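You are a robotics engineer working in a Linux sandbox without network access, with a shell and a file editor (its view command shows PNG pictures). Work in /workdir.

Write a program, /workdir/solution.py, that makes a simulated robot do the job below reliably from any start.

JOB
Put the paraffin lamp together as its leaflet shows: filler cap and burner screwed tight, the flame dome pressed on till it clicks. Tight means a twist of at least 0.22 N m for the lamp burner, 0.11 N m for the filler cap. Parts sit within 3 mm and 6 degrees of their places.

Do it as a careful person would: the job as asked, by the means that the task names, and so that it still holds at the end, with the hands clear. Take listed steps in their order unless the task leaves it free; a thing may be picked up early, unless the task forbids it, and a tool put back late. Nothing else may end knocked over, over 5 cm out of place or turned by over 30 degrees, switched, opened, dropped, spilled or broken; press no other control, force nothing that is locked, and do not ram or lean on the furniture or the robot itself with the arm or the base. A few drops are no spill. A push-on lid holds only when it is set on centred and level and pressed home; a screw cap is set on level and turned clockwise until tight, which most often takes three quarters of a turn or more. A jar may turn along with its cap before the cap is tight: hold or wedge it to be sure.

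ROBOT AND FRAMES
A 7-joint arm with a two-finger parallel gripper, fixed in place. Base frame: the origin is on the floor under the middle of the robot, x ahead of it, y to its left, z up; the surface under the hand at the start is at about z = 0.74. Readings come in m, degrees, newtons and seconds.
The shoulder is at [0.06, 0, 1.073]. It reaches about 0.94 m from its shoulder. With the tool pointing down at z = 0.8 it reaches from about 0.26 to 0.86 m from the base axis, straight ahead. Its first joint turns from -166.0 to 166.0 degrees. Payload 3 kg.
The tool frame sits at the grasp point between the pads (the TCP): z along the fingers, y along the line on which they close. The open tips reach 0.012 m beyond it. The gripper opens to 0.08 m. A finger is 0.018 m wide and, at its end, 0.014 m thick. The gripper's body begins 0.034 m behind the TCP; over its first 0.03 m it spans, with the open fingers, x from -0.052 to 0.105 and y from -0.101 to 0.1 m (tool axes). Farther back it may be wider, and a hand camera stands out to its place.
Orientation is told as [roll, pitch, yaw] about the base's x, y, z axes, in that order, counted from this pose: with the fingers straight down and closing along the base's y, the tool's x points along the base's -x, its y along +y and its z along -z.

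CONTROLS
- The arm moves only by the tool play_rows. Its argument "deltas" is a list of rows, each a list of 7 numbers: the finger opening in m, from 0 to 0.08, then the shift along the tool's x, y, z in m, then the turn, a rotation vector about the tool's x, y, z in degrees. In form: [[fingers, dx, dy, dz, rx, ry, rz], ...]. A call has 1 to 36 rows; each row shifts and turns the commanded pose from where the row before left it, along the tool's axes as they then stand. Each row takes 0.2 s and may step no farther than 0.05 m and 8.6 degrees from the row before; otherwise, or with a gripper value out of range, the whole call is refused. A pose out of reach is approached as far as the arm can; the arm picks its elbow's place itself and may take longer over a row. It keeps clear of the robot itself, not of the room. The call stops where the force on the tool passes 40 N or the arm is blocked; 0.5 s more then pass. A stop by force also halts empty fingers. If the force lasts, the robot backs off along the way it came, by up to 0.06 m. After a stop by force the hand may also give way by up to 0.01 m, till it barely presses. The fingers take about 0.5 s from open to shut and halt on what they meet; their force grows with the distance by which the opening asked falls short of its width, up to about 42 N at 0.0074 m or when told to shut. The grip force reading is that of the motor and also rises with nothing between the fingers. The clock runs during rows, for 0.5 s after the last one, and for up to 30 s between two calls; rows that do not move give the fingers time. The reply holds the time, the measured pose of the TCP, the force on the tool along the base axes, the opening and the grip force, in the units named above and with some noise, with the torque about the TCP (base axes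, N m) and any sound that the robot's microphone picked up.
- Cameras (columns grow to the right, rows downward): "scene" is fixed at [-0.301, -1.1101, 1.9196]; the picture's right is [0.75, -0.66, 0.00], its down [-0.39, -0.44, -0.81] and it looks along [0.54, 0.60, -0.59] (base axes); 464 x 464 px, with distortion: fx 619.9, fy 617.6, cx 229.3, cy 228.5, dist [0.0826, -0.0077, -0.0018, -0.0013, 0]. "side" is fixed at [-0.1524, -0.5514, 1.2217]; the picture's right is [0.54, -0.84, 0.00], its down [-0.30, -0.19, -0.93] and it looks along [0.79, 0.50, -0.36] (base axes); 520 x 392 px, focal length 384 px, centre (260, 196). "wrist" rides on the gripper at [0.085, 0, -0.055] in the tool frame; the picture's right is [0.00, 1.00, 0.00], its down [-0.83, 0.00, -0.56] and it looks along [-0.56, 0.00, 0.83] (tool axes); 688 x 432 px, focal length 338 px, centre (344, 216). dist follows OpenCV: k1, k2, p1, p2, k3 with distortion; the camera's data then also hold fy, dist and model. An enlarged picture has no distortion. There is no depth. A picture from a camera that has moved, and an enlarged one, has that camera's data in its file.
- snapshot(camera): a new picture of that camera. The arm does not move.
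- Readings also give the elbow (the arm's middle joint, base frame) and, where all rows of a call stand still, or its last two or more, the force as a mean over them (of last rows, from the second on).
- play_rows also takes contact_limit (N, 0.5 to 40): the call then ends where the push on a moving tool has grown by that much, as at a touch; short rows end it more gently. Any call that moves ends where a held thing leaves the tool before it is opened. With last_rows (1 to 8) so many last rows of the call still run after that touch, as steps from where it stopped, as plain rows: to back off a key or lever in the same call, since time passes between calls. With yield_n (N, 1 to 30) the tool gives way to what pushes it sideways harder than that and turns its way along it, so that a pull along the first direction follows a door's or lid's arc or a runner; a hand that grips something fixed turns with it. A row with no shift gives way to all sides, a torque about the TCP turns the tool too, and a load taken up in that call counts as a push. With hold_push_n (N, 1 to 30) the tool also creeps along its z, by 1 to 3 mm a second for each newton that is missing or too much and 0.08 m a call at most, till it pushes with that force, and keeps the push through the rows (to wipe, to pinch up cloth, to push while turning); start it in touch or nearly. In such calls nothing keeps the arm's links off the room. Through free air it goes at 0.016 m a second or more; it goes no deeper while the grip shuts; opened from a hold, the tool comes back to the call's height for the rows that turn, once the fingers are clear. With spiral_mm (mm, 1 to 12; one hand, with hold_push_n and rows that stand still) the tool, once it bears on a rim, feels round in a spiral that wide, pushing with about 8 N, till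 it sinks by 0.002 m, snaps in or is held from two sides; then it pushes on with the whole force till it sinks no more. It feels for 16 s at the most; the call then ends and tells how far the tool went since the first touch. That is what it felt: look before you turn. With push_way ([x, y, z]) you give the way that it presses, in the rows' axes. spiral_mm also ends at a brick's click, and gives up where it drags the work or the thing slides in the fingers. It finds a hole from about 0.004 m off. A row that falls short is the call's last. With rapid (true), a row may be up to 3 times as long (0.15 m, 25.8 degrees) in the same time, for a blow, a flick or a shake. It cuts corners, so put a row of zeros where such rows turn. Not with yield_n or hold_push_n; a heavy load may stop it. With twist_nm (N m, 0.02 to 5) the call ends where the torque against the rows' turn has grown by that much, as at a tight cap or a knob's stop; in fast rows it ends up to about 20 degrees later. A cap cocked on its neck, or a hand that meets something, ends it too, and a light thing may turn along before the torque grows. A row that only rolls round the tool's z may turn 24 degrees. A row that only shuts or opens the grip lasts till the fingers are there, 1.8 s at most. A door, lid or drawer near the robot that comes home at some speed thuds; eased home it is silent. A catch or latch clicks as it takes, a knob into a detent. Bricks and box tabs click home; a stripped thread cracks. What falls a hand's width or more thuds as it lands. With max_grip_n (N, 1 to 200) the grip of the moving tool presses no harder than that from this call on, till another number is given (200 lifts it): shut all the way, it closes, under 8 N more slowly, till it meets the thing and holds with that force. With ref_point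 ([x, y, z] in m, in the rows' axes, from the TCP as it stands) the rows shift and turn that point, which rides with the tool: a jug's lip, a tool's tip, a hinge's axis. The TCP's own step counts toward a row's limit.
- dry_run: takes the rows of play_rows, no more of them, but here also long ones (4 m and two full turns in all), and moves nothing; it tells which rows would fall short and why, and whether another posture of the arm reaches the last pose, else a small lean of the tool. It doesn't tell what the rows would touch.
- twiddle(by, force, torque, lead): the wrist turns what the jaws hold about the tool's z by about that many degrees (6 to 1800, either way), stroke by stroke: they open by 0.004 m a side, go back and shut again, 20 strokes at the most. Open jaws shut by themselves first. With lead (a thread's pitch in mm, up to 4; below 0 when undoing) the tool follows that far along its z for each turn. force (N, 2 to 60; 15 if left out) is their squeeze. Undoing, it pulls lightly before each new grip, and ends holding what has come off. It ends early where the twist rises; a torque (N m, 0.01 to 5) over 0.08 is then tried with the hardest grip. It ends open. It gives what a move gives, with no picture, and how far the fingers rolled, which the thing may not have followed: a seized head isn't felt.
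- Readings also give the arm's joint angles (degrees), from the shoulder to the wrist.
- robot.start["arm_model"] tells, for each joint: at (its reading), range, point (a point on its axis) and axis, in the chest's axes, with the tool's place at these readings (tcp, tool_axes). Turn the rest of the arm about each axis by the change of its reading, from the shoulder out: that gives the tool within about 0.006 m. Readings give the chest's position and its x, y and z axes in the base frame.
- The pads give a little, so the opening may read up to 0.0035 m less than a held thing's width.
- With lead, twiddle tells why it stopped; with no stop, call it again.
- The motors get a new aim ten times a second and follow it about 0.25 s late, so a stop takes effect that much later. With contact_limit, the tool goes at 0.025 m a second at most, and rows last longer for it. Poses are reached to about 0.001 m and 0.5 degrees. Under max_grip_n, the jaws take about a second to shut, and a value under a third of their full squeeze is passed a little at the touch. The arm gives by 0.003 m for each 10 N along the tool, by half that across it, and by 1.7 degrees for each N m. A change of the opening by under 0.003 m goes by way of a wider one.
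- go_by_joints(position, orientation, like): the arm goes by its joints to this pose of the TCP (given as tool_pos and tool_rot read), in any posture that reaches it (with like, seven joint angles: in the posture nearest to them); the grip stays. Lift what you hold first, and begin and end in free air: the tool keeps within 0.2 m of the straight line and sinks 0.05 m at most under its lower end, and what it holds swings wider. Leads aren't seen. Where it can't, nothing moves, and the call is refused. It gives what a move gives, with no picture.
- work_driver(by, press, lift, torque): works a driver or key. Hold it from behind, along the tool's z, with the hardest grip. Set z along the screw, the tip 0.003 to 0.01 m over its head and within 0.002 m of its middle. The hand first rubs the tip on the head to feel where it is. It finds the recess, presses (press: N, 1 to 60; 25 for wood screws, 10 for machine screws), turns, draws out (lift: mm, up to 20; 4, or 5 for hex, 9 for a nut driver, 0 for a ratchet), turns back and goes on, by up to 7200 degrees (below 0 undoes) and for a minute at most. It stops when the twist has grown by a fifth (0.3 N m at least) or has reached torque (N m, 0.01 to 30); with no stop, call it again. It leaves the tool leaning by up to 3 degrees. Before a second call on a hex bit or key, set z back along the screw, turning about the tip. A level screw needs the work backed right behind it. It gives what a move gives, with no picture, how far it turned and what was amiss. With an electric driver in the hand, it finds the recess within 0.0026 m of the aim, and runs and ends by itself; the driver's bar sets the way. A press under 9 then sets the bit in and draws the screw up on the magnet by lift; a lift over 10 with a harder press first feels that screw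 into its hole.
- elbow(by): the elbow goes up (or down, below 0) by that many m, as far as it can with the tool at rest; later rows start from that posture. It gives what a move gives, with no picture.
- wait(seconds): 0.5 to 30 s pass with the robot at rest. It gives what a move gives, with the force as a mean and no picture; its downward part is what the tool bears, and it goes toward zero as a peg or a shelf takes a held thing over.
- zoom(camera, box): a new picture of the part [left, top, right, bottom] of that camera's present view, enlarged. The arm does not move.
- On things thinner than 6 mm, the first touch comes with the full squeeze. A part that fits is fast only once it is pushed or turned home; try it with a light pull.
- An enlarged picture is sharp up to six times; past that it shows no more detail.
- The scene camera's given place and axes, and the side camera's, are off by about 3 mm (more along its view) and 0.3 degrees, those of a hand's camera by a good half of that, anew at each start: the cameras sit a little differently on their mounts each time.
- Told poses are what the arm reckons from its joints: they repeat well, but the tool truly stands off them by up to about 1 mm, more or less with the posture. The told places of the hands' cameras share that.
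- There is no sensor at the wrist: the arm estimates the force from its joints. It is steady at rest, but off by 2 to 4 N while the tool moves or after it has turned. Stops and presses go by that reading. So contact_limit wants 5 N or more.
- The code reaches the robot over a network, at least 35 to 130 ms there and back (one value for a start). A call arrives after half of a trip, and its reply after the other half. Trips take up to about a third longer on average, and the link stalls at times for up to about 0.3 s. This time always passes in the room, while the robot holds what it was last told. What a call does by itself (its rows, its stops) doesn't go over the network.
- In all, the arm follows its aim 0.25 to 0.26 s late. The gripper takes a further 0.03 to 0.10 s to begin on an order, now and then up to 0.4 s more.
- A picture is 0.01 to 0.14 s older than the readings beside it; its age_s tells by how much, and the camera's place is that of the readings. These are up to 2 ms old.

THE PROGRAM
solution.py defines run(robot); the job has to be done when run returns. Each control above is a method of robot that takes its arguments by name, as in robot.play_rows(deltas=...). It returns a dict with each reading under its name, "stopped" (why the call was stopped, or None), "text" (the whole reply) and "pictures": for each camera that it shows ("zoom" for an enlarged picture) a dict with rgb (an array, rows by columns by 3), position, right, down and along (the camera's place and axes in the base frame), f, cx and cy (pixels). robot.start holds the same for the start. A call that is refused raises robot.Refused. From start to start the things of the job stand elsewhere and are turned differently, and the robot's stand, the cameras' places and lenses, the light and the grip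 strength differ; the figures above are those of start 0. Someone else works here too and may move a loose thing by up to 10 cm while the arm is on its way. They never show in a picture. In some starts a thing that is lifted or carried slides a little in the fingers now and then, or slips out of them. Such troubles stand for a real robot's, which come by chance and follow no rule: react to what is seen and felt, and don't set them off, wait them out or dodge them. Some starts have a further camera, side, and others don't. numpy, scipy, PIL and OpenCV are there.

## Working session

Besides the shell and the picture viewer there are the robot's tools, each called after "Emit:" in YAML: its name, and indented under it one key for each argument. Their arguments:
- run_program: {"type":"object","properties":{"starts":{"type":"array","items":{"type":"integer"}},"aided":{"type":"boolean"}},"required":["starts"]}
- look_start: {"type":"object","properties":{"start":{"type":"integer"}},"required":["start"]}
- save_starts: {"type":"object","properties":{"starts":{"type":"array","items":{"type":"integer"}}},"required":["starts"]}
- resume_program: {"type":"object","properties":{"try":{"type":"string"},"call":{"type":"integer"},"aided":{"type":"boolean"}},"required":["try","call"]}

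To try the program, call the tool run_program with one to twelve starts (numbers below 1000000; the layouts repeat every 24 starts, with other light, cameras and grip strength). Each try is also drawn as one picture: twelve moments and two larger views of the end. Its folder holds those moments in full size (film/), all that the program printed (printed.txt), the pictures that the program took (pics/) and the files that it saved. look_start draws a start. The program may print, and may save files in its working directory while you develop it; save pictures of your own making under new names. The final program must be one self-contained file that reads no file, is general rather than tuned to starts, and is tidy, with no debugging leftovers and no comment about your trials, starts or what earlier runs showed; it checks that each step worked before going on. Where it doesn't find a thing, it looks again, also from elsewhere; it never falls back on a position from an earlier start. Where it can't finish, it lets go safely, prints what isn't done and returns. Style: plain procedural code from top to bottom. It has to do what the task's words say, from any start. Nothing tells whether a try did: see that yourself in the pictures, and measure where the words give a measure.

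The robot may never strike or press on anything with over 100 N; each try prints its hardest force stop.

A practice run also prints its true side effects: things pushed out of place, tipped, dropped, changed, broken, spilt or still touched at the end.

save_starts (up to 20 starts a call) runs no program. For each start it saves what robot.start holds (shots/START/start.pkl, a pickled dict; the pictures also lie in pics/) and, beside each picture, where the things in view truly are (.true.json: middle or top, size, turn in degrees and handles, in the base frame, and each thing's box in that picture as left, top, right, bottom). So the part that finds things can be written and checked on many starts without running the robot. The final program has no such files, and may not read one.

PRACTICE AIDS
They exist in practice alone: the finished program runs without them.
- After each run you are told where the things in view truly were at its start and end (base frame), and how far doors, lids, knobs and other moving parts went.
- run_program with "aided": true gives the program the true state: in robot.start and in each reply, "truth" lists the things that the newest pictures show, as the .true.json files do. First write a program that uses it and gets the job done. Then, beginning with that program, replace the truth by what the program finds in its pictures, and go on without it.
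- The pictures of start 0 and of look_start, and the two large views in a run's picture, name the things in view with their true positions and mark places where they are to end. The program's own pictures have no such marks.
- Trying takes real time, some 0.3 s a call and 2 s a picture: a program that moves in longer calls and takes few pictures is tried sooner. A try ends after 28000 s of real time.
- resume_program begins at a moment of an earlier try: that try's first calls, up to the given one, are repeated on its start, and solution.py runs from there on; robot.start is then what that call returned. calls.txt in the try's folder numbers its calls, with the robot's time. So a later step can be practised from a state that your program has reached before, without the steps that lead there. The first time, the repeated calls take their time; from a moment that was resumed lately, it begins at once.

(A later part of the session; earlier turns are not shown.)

```bash
cd /workdir; ls dev tmp | head -100; wc -l dev/*.py; cat dev/build.sh
```

```text
dev:
ba.py
ba2.py
build.sh
dev_only.py
e1.py
e2.py
e3.py
e4.py
e5.py
e6.py
exp_base.py
exp_help.py
lib0.py
m1.py
mkstate.py
p0_head.py
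p1_arm.py
p2_vision.py
p3_plan.py
p4_job.py
p5_parts.py
rev.py
util.py
x.py
x1.py
x_lib.py
x_state.py
x_tip.py

tmp:
a.png
b.png
col.py
dev_backup_c5
dev_backup_c6
ed.py
fallen.pkl
fit01.jpg
fit01.pkl
fit02.jpg
fit02.pkl
fit03.jpg
fit03.pkl
fit_burner.png
fit_cap.png
fit_chimney.png
fit_dome.png
fit_hub.png
fit_p shade.png
fit_ring.png
fit_tank.png
fit_wick.png
lf.py
lf2.py
lg.sh
lib.py
log.txt
m.png
o.png
scenes.png
sol_027.py
sv.py
sv2.py
t_26.py
t_368.py
t_cal.py
t_cal2.py
t_col.py
t_exam.py
t_fall.py
t_feas.py
t_feas2.py
t_find.py
t_gaps.py
t_h.py
t_in2.py
t_inhand.out
t_inhand.py
t_lamp.py
t_light.py
t_light2.py
t_plan.py
t_print.py
t_print2.py
t_rand.py
t_rand2.py
t_rand3.py
t_reach.py
t_rect.py
t_roll.py
t_spout.py
t_survey.py
t_tilt.py
t_why.py
t_wick.py
tab.py
wrists.png
    54 dev/ba.py
    69 dev/ba2.py
    60 dev/dev_only.py
    11 dev/e1.py
    30 dev/e2.py
    22 dev/e3.py
    46 dev/e4.py
    29 dev/e5.py
     9 dev/e6.py
    26 dev/exp_base.py
    19 dev/exp_help.py
    53 dev/lib0.py
    41 dev/m1.py
     6 dev/mkstate.py
   118 dev/p0_head.py
   124 dev/p1_arm.py
   377 dev/p2_vision.py
   116 dev/p3_plan.py
   141 dev/p4_job.py
   694 dev/p5_parts.py
    59 dev/rev.py
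    13 dev/util.py
     6 dev/x.py
     6 dev/x1.py
    12 dev/x_lib.py
     3 dev/x_state.py
    33 dev/x_tip.py
  2177 total
#!/bin/bash
# build.sh dev|final
cd /workdir/dev
if [ "$1" = final ]; then cat p0_head.py p1_arm.py p2_vision.py p3_plan.py p4_job.py p5_parts.py | grep -v '# DEV$' > ../solution.py
else cat p0_head.py p1_arm.py p2_vision.py p3_plan.py p4_job.py p5_parts.py dev_only.py $2 > ../solution.py; fi
python3 -c "import ast;ast.parse(open('/workdir/solution.py').read())" && wc -l ../solution.py
```

```bash
cd /workdir; cat dev/p0_head.py dev/p1_arm.py
```

```text
import cv2
import numpy as np
from scipy.spatial import cKDTree
from scipy.spatial.transform import Rotation

TABLE = 0.74
UP = np.array([0.0, 0.0, 1.0])
DOWN = np.diag([-1.0, 1.0, -1.0])

# Profiles of the round things: (radius, height) in mm, up the outside and down the inside.
PROFILES = {
    "tank": [(77.5, 0), (77.5, 5), (66, 14), (68.5, 18), (73.8, 27), (75.8, 45), (73, 62), (68.5, 66), (0, 66)],
    "neck": [(16.5, 66), (16.5, 78.7), (15.5, 80), (13.6, 80), (12.3, 78.5), (12.3, 66)],
    "spout": [(7.9, 66), (7.9, 75.8), (6.6, 77), (6.2, 77), (0, 77)],
    "cap": [(9.5, 10), (9.5, 0), (13.2, 0), (13.2, 15.2), (11.7, 16.7), (0, 16.7)],
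    "wick": [(0, 0), (8, 0), (8, 39), (10.3, 39), (10.3, 50), (15.4, 50), (15.4, 51.3), (14.5, 52.2), (9.4, 52.2),
             (9.4, 74.8), (8.4, 75.9), (7.5, 75.9), (7.5, 78), (6.8, 78.8), (0, 78.8)],
    "burner": [(17, 0), (20.5, 0), (20.5, 11.5), (29.5, 11.5), (29.5, 15.5), (26.2, 16.2), (26.1, 30.2), (25.4, 31),
               (24.4, 31), (23.2, 29.6), (23.2, 16.1), (10.3, 15.9), (10.4, 12)],
    "dome": [(15, 0), (17.3, 0), (17.3, 24.8), (14.8, 31.1), (10.4, 35), (7.3, 35), (7.3, 26)],
    "ring": [(57.35, 0), (57.35, 12.2), (54.6, 12), (54.6, 2.1), (48.6, 2), (48.5, 0)],
    "hub": [(29.6, 0), (29.5, 10.7), (27.3, 10.4), (27.2, 0)],
    "chimney": [(20, 0), (22.5, 0), (22.4, 17), (26.1, 33.2), (26.2, 42.2), (19.2, 67.8), (17.9, 79), (17.9, 135),
                (15, 135)],
    "shade": [(50.3, 0), (53.3, 0), (53.3, 13.3), (52.5, 26), (48.2, 41.8), (36, 59.9), (25.2, 68), (25.2, 84),
              (22.1, 84), (22.2, 68)],
}
PROFILES = {name: np.array(profile) / 1000 for name, profile in PROFILES.items()}
PIECES = {"tank": ["tank", "neck"], "ring": ["ring", "hub"]}

# How a loose thing shows: its colour and bands of (height, inner, outer radius), in mm.
LOOKS = {
    "tank": ("green", [(20, 20, 66), (45, 20, 73), (65, 20, 68)]),
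    "shade": ("white", [(10, 20, 51), (40, 25, 47), (60, 25, 35)]),
    "ring": ("brass", [(6, 50, 57), (6, 26, 30)]),
    "burner": ("brass", [(14, 12, 28), (29, 12, 25)]),
    "dome": ("copper", [(5, 0, 16), (22, 0, 16)]),
    "wick": ("brass", [(43, 0, 9), (51, 0, 14), (65, 0, 8)]),
    "cap": ("brass", [(3, 0, 12), (15, 0, 12)]),
    "chimney": ("glass", [(10, 0, 20), (40, 0, 24), (85, 0, 16), (125, 0, 16)]),
}

# The parts whose colour strong light can wash out, and how well their edges alone must then agree.
PALE = {"shade": 0.5, "chimney": 0.28}

# How a dropped part may come to rest, besides upright on the table: height of its support in mm, tilt in degrees.
IN_HOLDER = (44, 0)
RESTS = {
    "cap": [(0, 90), (0, 180)],
    "wick": [(0, 81.6), (0, 106.5)],
    "burner": [IN_HOLDER, (55, 0), (0, 103), (0, 180)],
    "dome": [(0, 90), (0, 180)],
    "ring": [],
    "chimney": [(0, 95)],
    "shade": [(0, 106), (0, 118.5)],
}

# The leaflet and the burner's holder: half length and cross-section (depth, height), in m.
PRISMS = {
    "leaflet": (0.21, [(-0.097, 0), (0.097, 0), (0.045, 0.265)]),
    "holder": (0.085, [(-0.035, 0), (0.035, 0), (0.035, 0.055), (-0.035, 0.055)]),
}

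# The leaflet's face in columns of 20 mm, by height in m: green drawings (#) and what is not green (.).
PRINT = {
    0.21: ".....................",
    0.17: ".###.....# .... .....",
    0.15: ".###.##..### #.. #...",
    0.13: ".....   .....###.###.",
    0.11: ".....................",
    0.03: ".###. ##.###.###.. ..",
    0.01: ".....................",
}

# The parts in the leaflet's order, in mm. tips: the fingertips' height over the part's bottom; width: where it is
# gripped; over: the height that it has to pass over; rest, home: its bottom's height when set on and when fast;
# guide: what it is aimed by, first the piece that takes it.
STEPS = {
    "cap": dict(tips=4.5, width=26.4, over=80, rest=73.6, home=67.7, guide=["spout"], twist=0.11),
    "wick": dict(tips=55.5, width=18.8, over=80, rest=30.3, home=30.3, guide=["neck"]),
    "burner": dict(tips=20, width=52.3, over=109, rest=77, home=71, guide=["neck", "wick"], twist=0.22),
    "dome": dict(tips=17, width=34.6, over=109, rest=87.5, home=87, guide=["burner"]),
    "ring": dict(tips=3.5, width=59.1, over=122, rest=87, home=87, guide=["burner"]),
    "chimney": dict(tips=113, width=35.8, over=122, rest=87, home=87, guide=["burner", "ring"]),
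    "shade": dict(tips=68.5, width=50.4, over=222, rest=89, home=89, guide=["ring", "burner", "chimney"]),
}

# Where a fallen part can be gripped: height along it and width there in mm, and how far askew in degrees.
# From the first place it can be stood up.
SIDES = {"cap": [(9, 26.4, 30)], "wick": [(68, 18.8, 15), (20, 16, 45)], "burner": [(24, 56, 15)],
         "dome": [(16, 34.6, 30)], "chimney": [(97, 35.8, 30), (120, 35.8, 15), (38, 52.4, 15)], "shade": [(79, 50.4, 0)]}

# Where the tank and the holder are gripped to slide them: place on them and width in m, step of heading in degrees.
HANDLES = {"tank": ((0, 0, 0.083), 0.033, 15), "holder": ((-0.04, 0, 0.052), 0.07, 180)}

# Boxes round the hand's body and its camera: from and to along the tool's x, y and z, in m.
HAND = [(-0.022, 0.022, -0.102, 0.102, -0.07, -0.035), (-0.031, 0.031, -0.104, 0.102, -0.11, -0.07),
        (-0.036, 0.036, -0.1, 0.092, -0.15, -0.11), (-0.053, -0.03, -0.035, 0.035, -0.08, -0.04),
        (0.03, 0.112, -0.015, 0.015, -0.1, -0.044)]

# Views over the table: distance from the shoulder, height, bearing, heading against the bearing, lean.
SURVEY = [(0.38, 1.15, 25, 0, -5), (0.38, 1.15, -8, 0, -5), (0.38, 1.15, -40, 0, -5), (0.48, 1.16, -35, 0, 25),
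          (0.48, 1.16, 15, 0, 25), (0.62, 1.13, 20, 180, 40), (0.62, 1.13, -8, 180, 40), (0.62, 1.13, -35, 180, 40)]

# Views of the tank's neck for checking the hand camera: its place in the tool frame, lean, heading.
CHECK_VIEWS = [((0.01, 0, 0.05), 30, 180), ((0, 0.1, 0.06), 0, 180), ((0, -0.1, 0.06), 0, 90), ((-0.02, 0, 0.13), 0, 90),
               ((0.01, 0, 0.05), 0, 0), ((0, 0.1, 0.06), 0, 0), ((0, -0.1, 0.06), 0, -90), ((0.06, 0, 0.08), 0, -90)]

GRIP = 28
LEAD = 0.002
LEVEL = 0.005 * np.eye(6)[:2]
SPIN = np.vstack([LEVEL, 0.05 * np.eye(6)[5]])

state = {}


class Trouble(Exception):
    """A step did not work out."""


# ---------------------------------------------------------------- arm geometry

def turn(vector):
    return Rotation.from_rotvec(vector).as_matrix()


def tool_axes(yaw, pitch=0.0):
    """Tool axes for a heading and a lean; a positive lean raises the hand camera."""
    return Rotation.from_euler("yz", [pitch, yaw], degrees=True).as_matrix() @ DOWN


def chain(angles):
    """Joint places, joint axes, TCP and tool axes for each row of joint angles."""
    model = state["model"]
    change = np.radians(np.atleast_2d(angles) - model["at"])
    R = np.tile(np.eye(3), (len(change), 1, 1))
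    shift = np.tile(state["chest"], (len(change), 1))
    places, axes = [], []
    for j in range(7):
        places.append(R @ model["point"][j] + shift)
        axes.append(R @ model["axis"][j])
        step = turn(axes[j] * change[:, j:j + 1])
        shift = np.einsum("nij,nj->ni", step, shift - places[j]) + places[j]
        R = step @ R
    return np.stack(places, 1), np.stack(axes, 1), R @ model["tcp"] + shift, R @ model["tool_axes"].T


def bearing(p):
    """Direction of places from the shoulder, in degrees."""
    d = np.asarray(p)[..., :2] - state["shoulder"][:2]
    return np.degrees(np.arctan2(d[..., 1], d[..., 0]))


def limits():
    """The joints' working ranges: off their ends, with the arm ahead and the elbow bent."""
    low, high = state["model"]["range"].T
    return np.maximum(low + 6, [-100, -90, -90, 38, -150, -30, -360]), high - 6


def solve(p, R, seed=None):
    """Joint angles for rows of tool poses, and whether each is reached with room to spare.

    Without a seed the arm is kept upright; with one it stays near that posture."""
    p, R = np.reshape(p, (-1, 3)), np.reshape(R, (-1, 3, 3))
    low, high = limits()
    if seed is None:
        seed = np.tile([0.0, 10, 0, 110, 0, 55, 0], (len(p), 1))
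        seed[:, 0] = bearing(p)
        yaw = np.degrees(np.arctan2(-R[:, 0, 1], R[:, 1, 1]))
        seed[:, 6] = (seed[:, 0] - yaw + 225) % 360 - 225
    q = np.clip(np.broadcast_to(seed, (len(p), 7)), low, high)
    home = q.copy()
    for step in range(45):
        places, axes, tcp, now = chain(q)
        miss = np.hstack([p - tcp, 0.3 * Rotation.from_matrix(R @ now.transpose(0, 2, 1)).as_rotvec()])
        J = np.concatenate([np.cross(axes, tcp[:, None] - places), 0.3 * axes], 2)
        inverse = J @ np.linalg.inv(J.transpose(0, 2, 1) @ J + 1e-4 * np.eye(6))
        wish = 0.15 * (home - q) * [0, 0, 1, 0, 0.3, 0, 0]
        wish += np.maximum(low + 10 - q, 0) - np.maximum(q - high + 10, 0)
        wish = np.radians(wish) * (step < 35)
        change = wish + np.einsum("nij,nj->ni", inverse, miss - np.einsum("nji,nj->ni", J, wish))
        change *= np.minimum(1, 0.3 / (np.abs(change).max(1, keepdims=True) + 1e-9))
        q = np.clip(q + np.degrees(change), low, high)
    return q, np.linalg.norm(miss, axis=1) < 5e-4


# ---------------------------------------------------------------- moving

def call(name, **arguments):
    try:
        reply = getattr(state["robot"], name)(**arguments)
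    except state["robot"].Refused as refusal:
        raise Trouble(f"{name} was refused: {refusal}")
    if "tool_pos" in reply:
        state["reading"] = reply
    state["sounds"] += str(reply.get("heard", ""))
    return reply


def tool():
    reading = state["reading"]
    return np.array(reading["tool_pos"]), Rotation.from_euler("xyz", reading["tool_rot"], degrees=True).as_matrix() @ DOWN


def joints():
    return np.array(state["reading"]["joint angles"], float)


def glide(p, R=None, step=0.02, **options):
    """Move the tool along a straight line, in rows of at most `step`; tells why it stopped, if it did."""
    start, now = tool()
    swing = np.zeros(3) if R is None else Rotation.from_matrix(now.T @ R).as_rotvec()
    count = int(max(1, np.ceil(np.linalg.norm(p - start) / step), np.ceil(np.degrees(np.linalg.norm(swing)) / 6)))
    rows = [[state["opening"], *((p - start) / count @ now @ turn(swing * k / count)), *np.degrees(swing / count)]
            for k in range(count)]
    for first in range(0, count, 36):
        stopped = call("play_rows", deltas=np.array(rows[first:first + 36]).tolist(), **options)["stopped"]
        if stopped:
            return stopped
    return None


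def settle(p, R):
    """Take out the small lag that is left after a move."""
    for _ in range(4):
        at, now = tool()
        swing = Rotation.from_matrix(now.T @ R).as_rotvec()
        if np.linalg.norm(p - at) < 0.0003 and np.linalg.norm(swing[:2]) < 0.0035:
            return
        glide(at + 0.7 * (p - at), now @ turn(0.7 * swing))


def set_fingers(opening, **options):
    state["opening"] = opening
    return call("play_rows", deltas=[[opening, 0, 0, 0, 0, 0, 0]] * 2, **options)


def jump(q):
    """Go by the joints to the posture q."""
    _, _, p, R = chain(q)
    angles = Rotation.from_matrix(R[0] @ DOWN).as_euler("xyz", degrees=True)
    return call("go_by_joints", position=p[0].tolist(), orientation=angles.tolist(), like=q.tolist())
```

```bash
cd /workdir; cat dev/p2_vision.py
```

```text
# ---------------------------------------------------------------- pictures

def camera(picture):
    """Place and axes (right, down, along) of the hand camera, with its mounting error taken out."""
    hand = picture["hand"][1]
    axes = np.column_stack([picture["right"], picture["down"], picture["along"]])
    return picture["position"] + hand @ state["mount"][:3], turn(hand @ state["mount"][3:]) @ axes


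def project(picture, points):
    eye, axes = camera(picture)
    local = (points - eye) @ axes
    return picture["f"] * local[..., :2] / np.maximum(local[..., 2:], 1e-3) + [picture["cx"] - 0.5, picture["cy"] - 0.5]


def sample(image, pixels):
    return cv2.remap(image, pixels.astype("f"), None, cv2.INTER_LINEAR)


def cover(picture, mask, points, margin):
    """Blank the part of a mask that the hull of these points covers."""
    eye, axes = camera(picture)
    points = points[(points - eye) @ axes[:, 2] > 0.02]
    if len(points) > 2:
        hull = cv2.convexHull(np.round(project(picture, points)).astype(np.int32))
        cv2.fillConvexPoly(mask, hull, 0)
        cv2.polylines(mask, [hull], True, 0, 2 * margin + 1)


def prepare(picture, hand, opening):
    """Add to a picture what the searches need: its edges, and where the fingers leave the view free."""
    picture = dict(picture, hand=hand)
    picture["smooth"] = cv2.GaussianBlur(picture["rgb"].astype("f"), (0, 0), 0.9)
    gx, gy = (cv2.Sobel(picture["smooth"], -1, *order) / 8 for order in ((1, 0), (0, 1)))
    strength = (gx * gx + gy * gy).sum(2, keepdims=True) + 12
    picture["grain"] = np.dstack([(gx * gx - gy * gy).sum(2), 2 * (gx * gy).sum(2)]) / strength
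    picture["free"] = np.ones(picture["rgb"].shape[:2], "f")
    for side in (-1, 1):
        for piece in (((0.014, 0.0115), (0.016, -0.008)), ((0.017, -0.006), (0.033, -0.035))):
            corners = [(x, side * (opening / 2 + y), z) for width, z in piece for y in (0, width) for x in (-0.01, 0.01)]
            cover(picture, picture["free"], hand[0] + corners @ hand[1].T, 3)
    return picture


def shoot(centre=None, radius=None):
    """A picture of the hand camera; given a ball in space, enlarged round it."""
    if centre is None:
        picture = call("snapshot", camera="wrist")["pictures"]["wrist"]
    else:
        view = wide_view(*tool())
        size = np.array(view["rgb"].shape[1::-1])
        seen = project(view, centre + radius * np.vstack([np.eye(3), -np.eye(3)])).clip(0, size)
        half = size * np.clip(0.6 * (np.ptp(seen, axis=0) / size).max(), 0.1, 0.5)
        middle = np.clip((seen.min(0) + seen.max(0)) / 2, half, size - half)
        box = np.concatenate([middle - half, middle + half]).astype(int).tolist()
        picture = call("zoom", camera="wrist", box=box)["pictures"]["zoom"]
    return prepare(picture, tool(), state["reading"]["width"])


def wide_view(p, R):
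    """The hand camera's data for a tool pose."""
    first, (p0, R0) = state["first view"]
    view = dict(first, hand=(p, R), position=p + R @ R0.T @ (first["position"] - p0))
    view.update({axis: R @ R0.T @ first[axis] for axis in ("right", "down", "along")})
    return view


# ---------------------------------------------------------------- finding things by their colours

def log_tones(image):
    red, green, blue = cv2.split(np.log(cv2.GaussianBlur(image.astype("f"), (0, 0), 0.7) + 6))
    return np.dstack([red - green, blue - green, green])


def tones(picture):
    """Redness, blueness and brightness of each pixel, against those of the grey table, which fills the first view."""
    tone, cast = log_tones(picture["smooth"]), np.median(log_tones(state["first view"][0]["rgb"]), axis=(0, 1))
    grey = (np.abs(tone - cast)[..., :2].max(2) < 0.1) & (picture["free"] > 0)
    return cv2.split(tone - (np.median(tone[grey], axis=0) if grey.any() else cast))


def colour_map(picture, colour):
    if "tones" not in picture:
        picture["tones"] = tones(picture)
    red, blue, bright = picture["tones"]
    if colour == "green":
        found = ((red < -0.25) & (bright < -0.2)).astype(np.uint8)
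        for border in cv2.findContours(found, cv2.RETR_EXTERNAL, cv2.CHAIN_APPROX_SIMPLE)[0]:
            cv2.fillConvexPoly(found, cv2.convexHull(border), 1)
    elif colour == "white":
        found = (np.abs(red - 0.05) < 0.05) & (blue > -0.16) & (bright + 8 * red > 0.4)
    elif colour == "glass":
        found = (np.abs(red + 0.06) < 0.035) & (np.abs(blue + 0.06) < 0.06)
    elif colour == "wood":
        found = (np.abs(red - 0.23) < 0.12) & (np.abs(blue + 1.5 * red) < 0.13)
        found |= (picture["smooth"][..., 0] > 250) & (red > -0.03) & (np.abs(blue + 0.2) < 0.15)
    elif colour == "copper":
        found = (red > 0.4) & (red + 0.33 * blue > 0.22)
    elif colour == "brass":
        found = (red > 0.02) & (blue < -0.12 - 1.6 * red)
    else:
        found = red < -0.08
    return found.astype("f")


def sweep(pictures, colour, patterns, cell):
    """Slide patterns of weighted points (x, y, height, weight) over the table.

    Gives, for each pattern and grid place, how well the points show that colour in all pictures."""
    grid = np.stack(np.meshgrid(np.arange(0.15, 1.2, cell), np.arange(-0.72, 0.66, cell), [state["table"]]), -1)[:, :, 0]
    maps = [np.dstack([colour_map(picture, colour) * picture["open"], picture["open"]]) for picture in pictures]
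    scores = np.zeros((len(patterns), *grid.shape[:2]), "f")
    for height in np.unique(patterns[0][:, 2]):
        total = sum(sample(image, project(picture, grid + height * UP)) for image, picture in zip(maps, pictures))
        layer = total[..., 0] / (total[..., 1] + 0.7)
        for score, pattern in zip(scores, patterns):
            points = pattern[np.isclose(pattern[:, 2], height)]
            cells = np.round(points[:, :2] / cell).astype(int)
            reach = np.abs(cells).max()
            kernel = np.zeros((2 * reach + 1, 2 * reach + 1), "f")
            np.add.at(kernel, (cells[:, 1] + reach, cells[:, 0] + reach), points[:, 3])
            score += cv2.filter2D(layer, -1, kernel, borderType=cv2.BORDER_CONSTANT)
    return grid, scores


def circle(radius, height, count=72):
    angle = np.linspace(0, 2 * np.pi, count, endpoint=False)
    return np.column_stack([radius * np.cos(angle), radius * np.sin(angle), np.full(count, height)])


def weighted(inside, outside):
    return np.vstack([np.c_[inside, np.full(len(inside), 1 / len(inside))],
                      np.c_[outside, np.full(len(outside), -1 / len(outside))]])


def find_prism(name, pictures):
    """Find the leaflet by its drawings, or the holder by its wooden top round the burner."""
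    if name == "leaflet":
        inside, outside = ([(0.02 * k - 0.2, 0.536 * z - 0.097, z) for z, row in PRINT.items() for k, sign in enumerate(row)
                            if sign == wanted] for wanted in "#.")
        colour, yaws = "print", np.arange(-170, -9, 2)
    else:
        inside = [(x, y, 0.055) for x in np.linspace(-0.08, 0.08, 33) for y in np.linspace(-0.03, 0.03, 13)
                  if np.hypot(x - 0.04, y) > 0.035]
        outside = [(x, y, 0.055) for x in np.linspace(-0.09, 0.09, 25) for y in (-0.045, 0.045)]
        outside += [(x, y, 0.055) for x in (-0.095, 0.095) for y in np.linspace(-0.035, 0.035, 15)]
        outside += list(circle(0.012, 0.055, 30) + [0.04, 0, 0])
        colour, yaws = "wood", np.arange(0, 360, 3)
    turns = turn(np.outer(np.radians(yaws), UP))
    grid, scores = sweep(pictures, colour, [weighted(inside @ R.T, outside @ R.T) for R in turns], 0.004)
    best = np.unravel_index(scores.argmax(), scores.shape)
    note("prism", name, grid[best[1:]], yaws[best[0]], scores[best])  # DEV
    if scores[best] > 0.25:
        state["things"][name] = grid[best[1:]], turns[best[0]]
    return scores[best] > 0.25


def dip(name, upness):
    """How far a part reaches below the middle of its bottom, given the cosine of its tilt."""
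    r, z = PROFILES[name].T
    return (np.multiply.outer(np.sqrt(np.abs(1 - upness ** 2)), r) - np.multiply.outer(upness, z)).max(-1)


def resting(name, support, tilt, pivot, pace):
    """Offsets of the bottom and axes of a part that rests in this way, turned about a pivot on its axis."""
    yaws = np.arange(0, 360 if tilt % 180 else 1, pace)
    turns = Rotation.from_euler("xz", [(tilt, yaw) for yaw in yaws], degrees=True).as_matrix()
    return (support / 1000 + dip(name, turns[0, 2, 2])) * UP - pivot * turns[:, :, 2] * [1, 1, 0], turns


def propose(name, pictures, support, tilt):
    """Poses of a thing, resting in this way, that its colour speaks for, each with its score."""
    colour, bands = LOOKS[name]
    lying = tilt % 180 > 0
    count = 2 if lying else 72
    inside = [circle(r, z, count) for z, inner, outer in bands for r in np.linspace(inner, outer, 8)[1:]]
    outside = [circle(r, z, count) for z, _, outer in bands if outer > 0.6 * bands[0][2] for r in (outer + 7, outer + 12)]
    inside, outside = np.vstack(inside) / 1000, np.vstack(outside) / 1000
    feet, turns = resting(name, support, tilt, inside[:, 2].mean(), 5)
    patterns = [weighted(inside @ R.T + foot, outside @ R.T + foot).round(5) for R, foot in zip(turns, feet)]
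    grid, scores = sweep(pictures, colour, patterns, 0.002)
    places = []
    if name in state["things"] and not tilt:
        places.append(np.unravel_index(np.linalg.norm(grid - place(name), axis=2).argmin(), grid.shape[:2]))
    left = scores.max(0)
    for _ in range(2 if lying else 4):
        places.append(np.unravel_index(left.argmax(), left.shape))
        left[np.linalg.norm(grid - grid[places[-1]], axis=2) < 0.03] = 0
    return [(grid[at] + foot, R, score[at]) for at in places for R, foot, score in zip(turns, feet, scores)
            if score[at] >= 0.5 * scores[:, *at].max() or not lying]


def find_round(names, pictures, rests):
    """Find a round thing, with what is mounted on it: its colour proposes poses and its edges decide."""
    before, proposals = state["things"], []
    for p, R, colours in [pose for rest in rests for pose in propose(names[0], pictures, *rest)]:
        offsets = [before[name][0] - before[names[0]][0] if name in before else 0 for name in names]
        state["things"] = before | {name: (p + offset, R) for name, offset in zip(names, offsets)}
        proposals.append((slide(names, pictures, patch(0.012, 0.0015)), colours, state["things"]))
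    edges, colours, state["things"] = max(proposals, key=lambda proposal: proposal[0] + 0.5 * proposal[1])
    note("found", names[0], edges, colours, off(names[0]), len(proposals), state["things"][names[0]][1][:, 2])  # DEV
    found = edges > 0.22 and edges + colours > 0.65 or "ring" in names[1:] and edges > 0.33
    if not found:
        state["things"] = before
    return found


def find_pale(name, pictures):
    """Find a standing thing by its edges alone, as strong light can wash its colour out."""
    before, fits = state["things"], []
    for x in np.arange(0.25, 1.05, 0.06):
        for y in np.arange(-0.6, 0.6, 0.06):
            state["things"] = before | {name: (np.array([x, y, state["table"]]), np.eye(3))}
            fits.append((slide([name], pictures, patch(0.03, 0.003)), state["things"]))
    state["things"] = max(fits, key=lambda fit: fit[0])[1]
    edges = slide([name], pictures, patch(0.012, 0.001))
    note("found", name, edges, sorted(fit[0] for fit in fits)[-5], off(name), "pale")  # DEV
    if edges < PALE[name]:
        state["things"] = before
    return edges >= PALE[name]


def place(name):
    return state["things"][name][0]


def upright(name):
    return state["things"][name][1][2, 2] > 0.9


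def surface(name, step=0.006):
    """Points all over a thing, where it stands."""
    if name in PRISMS:
        half, section = PRISMS[name]
        border = [point for a, b in zip(section, section[1:] + section[:1]) for point in line(a, b, step)]
        points = np.array([(x, y, z) for x in line(-half, half, step) for y, z in border])
    else:
        profile = PROFILES[name]
        border = [point for a, b in zip(profile, profile[1:]) for point in line(a, b, step)]
        points = np.vstack([circle(r, z, int(6.3 * r / step) + 1) for r, z in border])
    p, R = state["things"][name]
    return p + points @ R.T


def line(a, b, step):
    return np.linspace(a, b, int(np.linalg.norm(np.subtract(a, b)) / step) + 2)


# ---------------------------------------------------------------- measuring things by their edges

def hides(profile, points, eye):
    """Which of the points a body of revolution hides from the eye (all in the body's frame)."""
    a, b = profile[:-1], profile[1:]
    way = (eye - points) / np.linalg.norm(eye - points, axis=1, keepdims=True)
    rise = np.where(np.abs(b[:, 1] - a[:, 1]) < 1e-6, 1e-6, b[:, 1] - a[:, 1])
    slope = (b[:, 0] - a[:, 0]) / rise
    r0, r1 = a[:, 0] + slope * (points[:, 2:] - a[:, 1]), slope * way[:, 2:]
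    A = (way[:, :2] ** 2).sum(1, keepdims=True) - r1 ** 2
    B = (way[:, :2] * points[:, :2]).sum(1, keepdims=True) - r0 * r1
    D = B * B - A * ((points[:, :2] ** 2).sum(1, keepdims=True) - r0 ** 2)
    t = (-B + np.multiply.outer([-1, 1], np.sqrt(np.abs(D)))) / A
    share = (points[:, 2:] + t * way[:, 2:] - a[:, 1]) / rise
    return ((D > 0) & (t > 0.0006) & (share >= 0) & (share <= 1)).any((0, 2))


def contour(profile, eye, step):
    """Points and directions of the rims and flanks that a body of revolution shows to the eye."""
    sides = np.diff(profile, axis=0)
    normals = sides[:, ::-1] * [1, -1] / np.linalg.norm(sides, axis=1, keepdims=True)
    away, heading = np.hypot(*eye[:2]), np.arctan2(eye[1], eye[0])
    points, ways = [], []
    for k, (r, z) in enumerate(profile):
        if r > 0:
            rim = circle(r, z, max(12, int(2 * np.pi * r / step)))
            before, after = normals[max(k - 1, 0)], normals[min(k, len(sides) - 1)]
            faces = [n[0] * (rim[:, :2] @ eye[:2] / r - r) + n[1] * (eye[2] - z) > 0 for n in (before, after)]
            convex = before[0] * after[1] > before[1] * after[0]
            sharp = before @ after < 0.85 or k in (0, len(sides))
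            rim = rim[(faces[0] != faces[1]) & convex | faces[0] & faces[1] & sharp]
            points.append(rim)
            ways.append(np.cross(UP, rim))
    for (r, z), side, normal in zip(profile, sides, normals):
        grazing = (normal[0] * r + normal[1] * (z - eye[2])) / (normal[0] * away + 1e-9)
        count = round(np.linalg.norm(side) * away / np.linalg.norm(eye) / step)
        if normal[0] > 0.05 and abs(grazing) < 1 and count:
            for angle in heading + np.arccos(grazing) * np.array([-1, 1]):
                plane = np.array([[np.cos(angle), np.sin(angle), 0], UP])
                points.append(([r, z] + np.outer((np.arange(count) + 0.5) / count, side)) @ plane)
                ways.append(np.tile(side @ plane, (count, 1)))
    return np.vstack(points), np.vstack(ways)


def outline(names, picture):
    """Points on the edges of these things that a picture should show, and the pixel normals there."""
    eye = camera(picture)[0]
    points, ways = [], []
    for name in names:
        p, R = state["things"][name]
        for piece in PIECES.get(name, [name]):
            step = 4 * np.linalg.norm(eye - p - PROFILES[piece][:, 1].mean() * UP) / picture["f"]
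            local, way = contour(PROFILES[piece], (eye - p) @ R, step)
            points.append(p + local @ R.T)
            ways.append(way @ R.T)
    points, ways = np.vstack(points), np.vstack(ways)
    pixels = project(picture, points)
    along = project(picture, points + 1e-4 * ways / np.linalg.norm(ways, axis=1, keepdims=True)) - pixels
    seen = ((pixels > 3) & (pixels < np.array(picture["rgb"].shape[1::-1]) - 4)).all(1)
    seen &= (sample(picture["free"], pixels[None])[0] > 0.9) | ((points - picture["hand"][0]) @ picture["hand"][1][:, 0] > 0.012)
    for name, (p, R) in state["things"].items():
        if name in PROFILES:
            for piece in PIECES.get(name, [name]):
                seen[seen] = ~hides(PROFILES[piece], (points[seen] - p) @ R, (eye - p) @ R)
    along = along[seen] / np.linalg.norm(along[seen], axis=1, keepdims=True)
    return points[seen], along[:, ::-1] * [-1, 1]


def patch(reach, step, axes=np.eye(3)[:2]):
    """Shifts on a square grid in the plane of two axes."""
    ticks = np.arange(-round(reach / step), round(reach / step) + 1) * step
    return np.stack(np.meshgrid(ticks, ticks), -1).reshape(-1, 2) @ axes


def displace(names, shift, tilt=np.zeros(3)):
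    pivot = place(names[0])
    for name in names:
        p, R = state["things"][name]
        state["things"][name] = pivot + shift + turn(tilt) @ (p - pivot), turn(tilt) @ R


def slide(names, pictures, shifts):
    """Move things by the shift that lays their outline best on the pictures' edges; gives that agreement."""
    total, count = np.zeros(len(shifts)), 40
    for picture in pictures:
        points, normals = outline(names, picture)
        if len(points):
            grain = sample(picture["grain"], project(picture, points + shifts[:, None]))
            total += grain[..., 0] @ (normals[:, 0] ** 2 - normals[:, 1] ** 2) + grain[..., 1] @ (2 * normals.prod(1))
            count += len(points)
    displace(names, shifts[total.argmax()])
    return total.max() / count


def nearest_edges(picture, pixels, normals, reach):
    """How far along each normal the nearest edge lies, in pixels, and how strong it is."""
    ticks = np.arange(-reach - 1, reach + 1.01, 0.5)
    line = pixels[:, None] + ticks[:, None] * normals[:, None]
    colours = sum(sample(picture["smooth"], line + k * normals[:, None, ::-1] * [-1, 1]) for k in (-1.5, 0, 1.5)) / 3
    slope = np.linalg.norm(colours[:, 2:] - colours[:, :-2], axis=2)
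    peaks = (slope[:, 1:-1] >= slope[:, :-2]) & (slope[:, 1:-1] > slope[:, 2:])
    merit = peaks * np.minimum(slope[:, 1:-1], 25) * np.exp(-(ticks[2:-2] / reach) ** 2)
    rows, best = np.arange(len(pixels)), merit.argmax(1)
    a, b, c = (slope[rows, best + k] for k in range(3))
    return ticks[best + 2] + 0.25 * (a - c) / np.minimum(a - 2 * b + c, -1e-6), b * (merit.max(1) > 0)


def refine(names, picture, freedom):
    """Fit things to a picture's edges; gives the share of their outline that is confirmed.

    Each row of `freedom` is a likely move: a shift and a tilt."""
    moved = np.zeros(len(freedom))
    for window in (0.0015, 0.001, 0.0008, 0.0006, 0.0005, 0.0005):
        points, normals = outline(names, picture)
        if len(points) < 10:
            return 0
        pixels = project(picture, points)
        scale = picture["f"] / np.linalg.norm(points.mean(0) - camera(picture)[0])
        reach = max(2, round(window * scale))
        gap, strength = nearest_edges(picture, pixels, normals, reach)
        pull = np.column_stack([((project(picture, points + 1e-5 * e) - pixels) * normals).sum(1) / 1e-5 for e in np.eye(3)])
        J = np.hstack([pull, np.cross(points - place(names[0]), pull)]) @ freedom.T
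        weight = np.clip(strength / 8, 0, 1) ** 2 / (1 + (gap / (0.4 * reach)) ** 2) / (0.0005 * scale) ** 2
        step = np.linalg.solve(np.eye(len(freedom)) + J.T @ (J * weight[:, None]), J.T @ (weight * gap) - moved)
        moved += step
        displace(names, *np.split(step @ freedom, 2))
    return ((strength > 3) & (np.abs(gap) < max(1, 0.0003 * scale))).sum() / (len(points) + 20)
```

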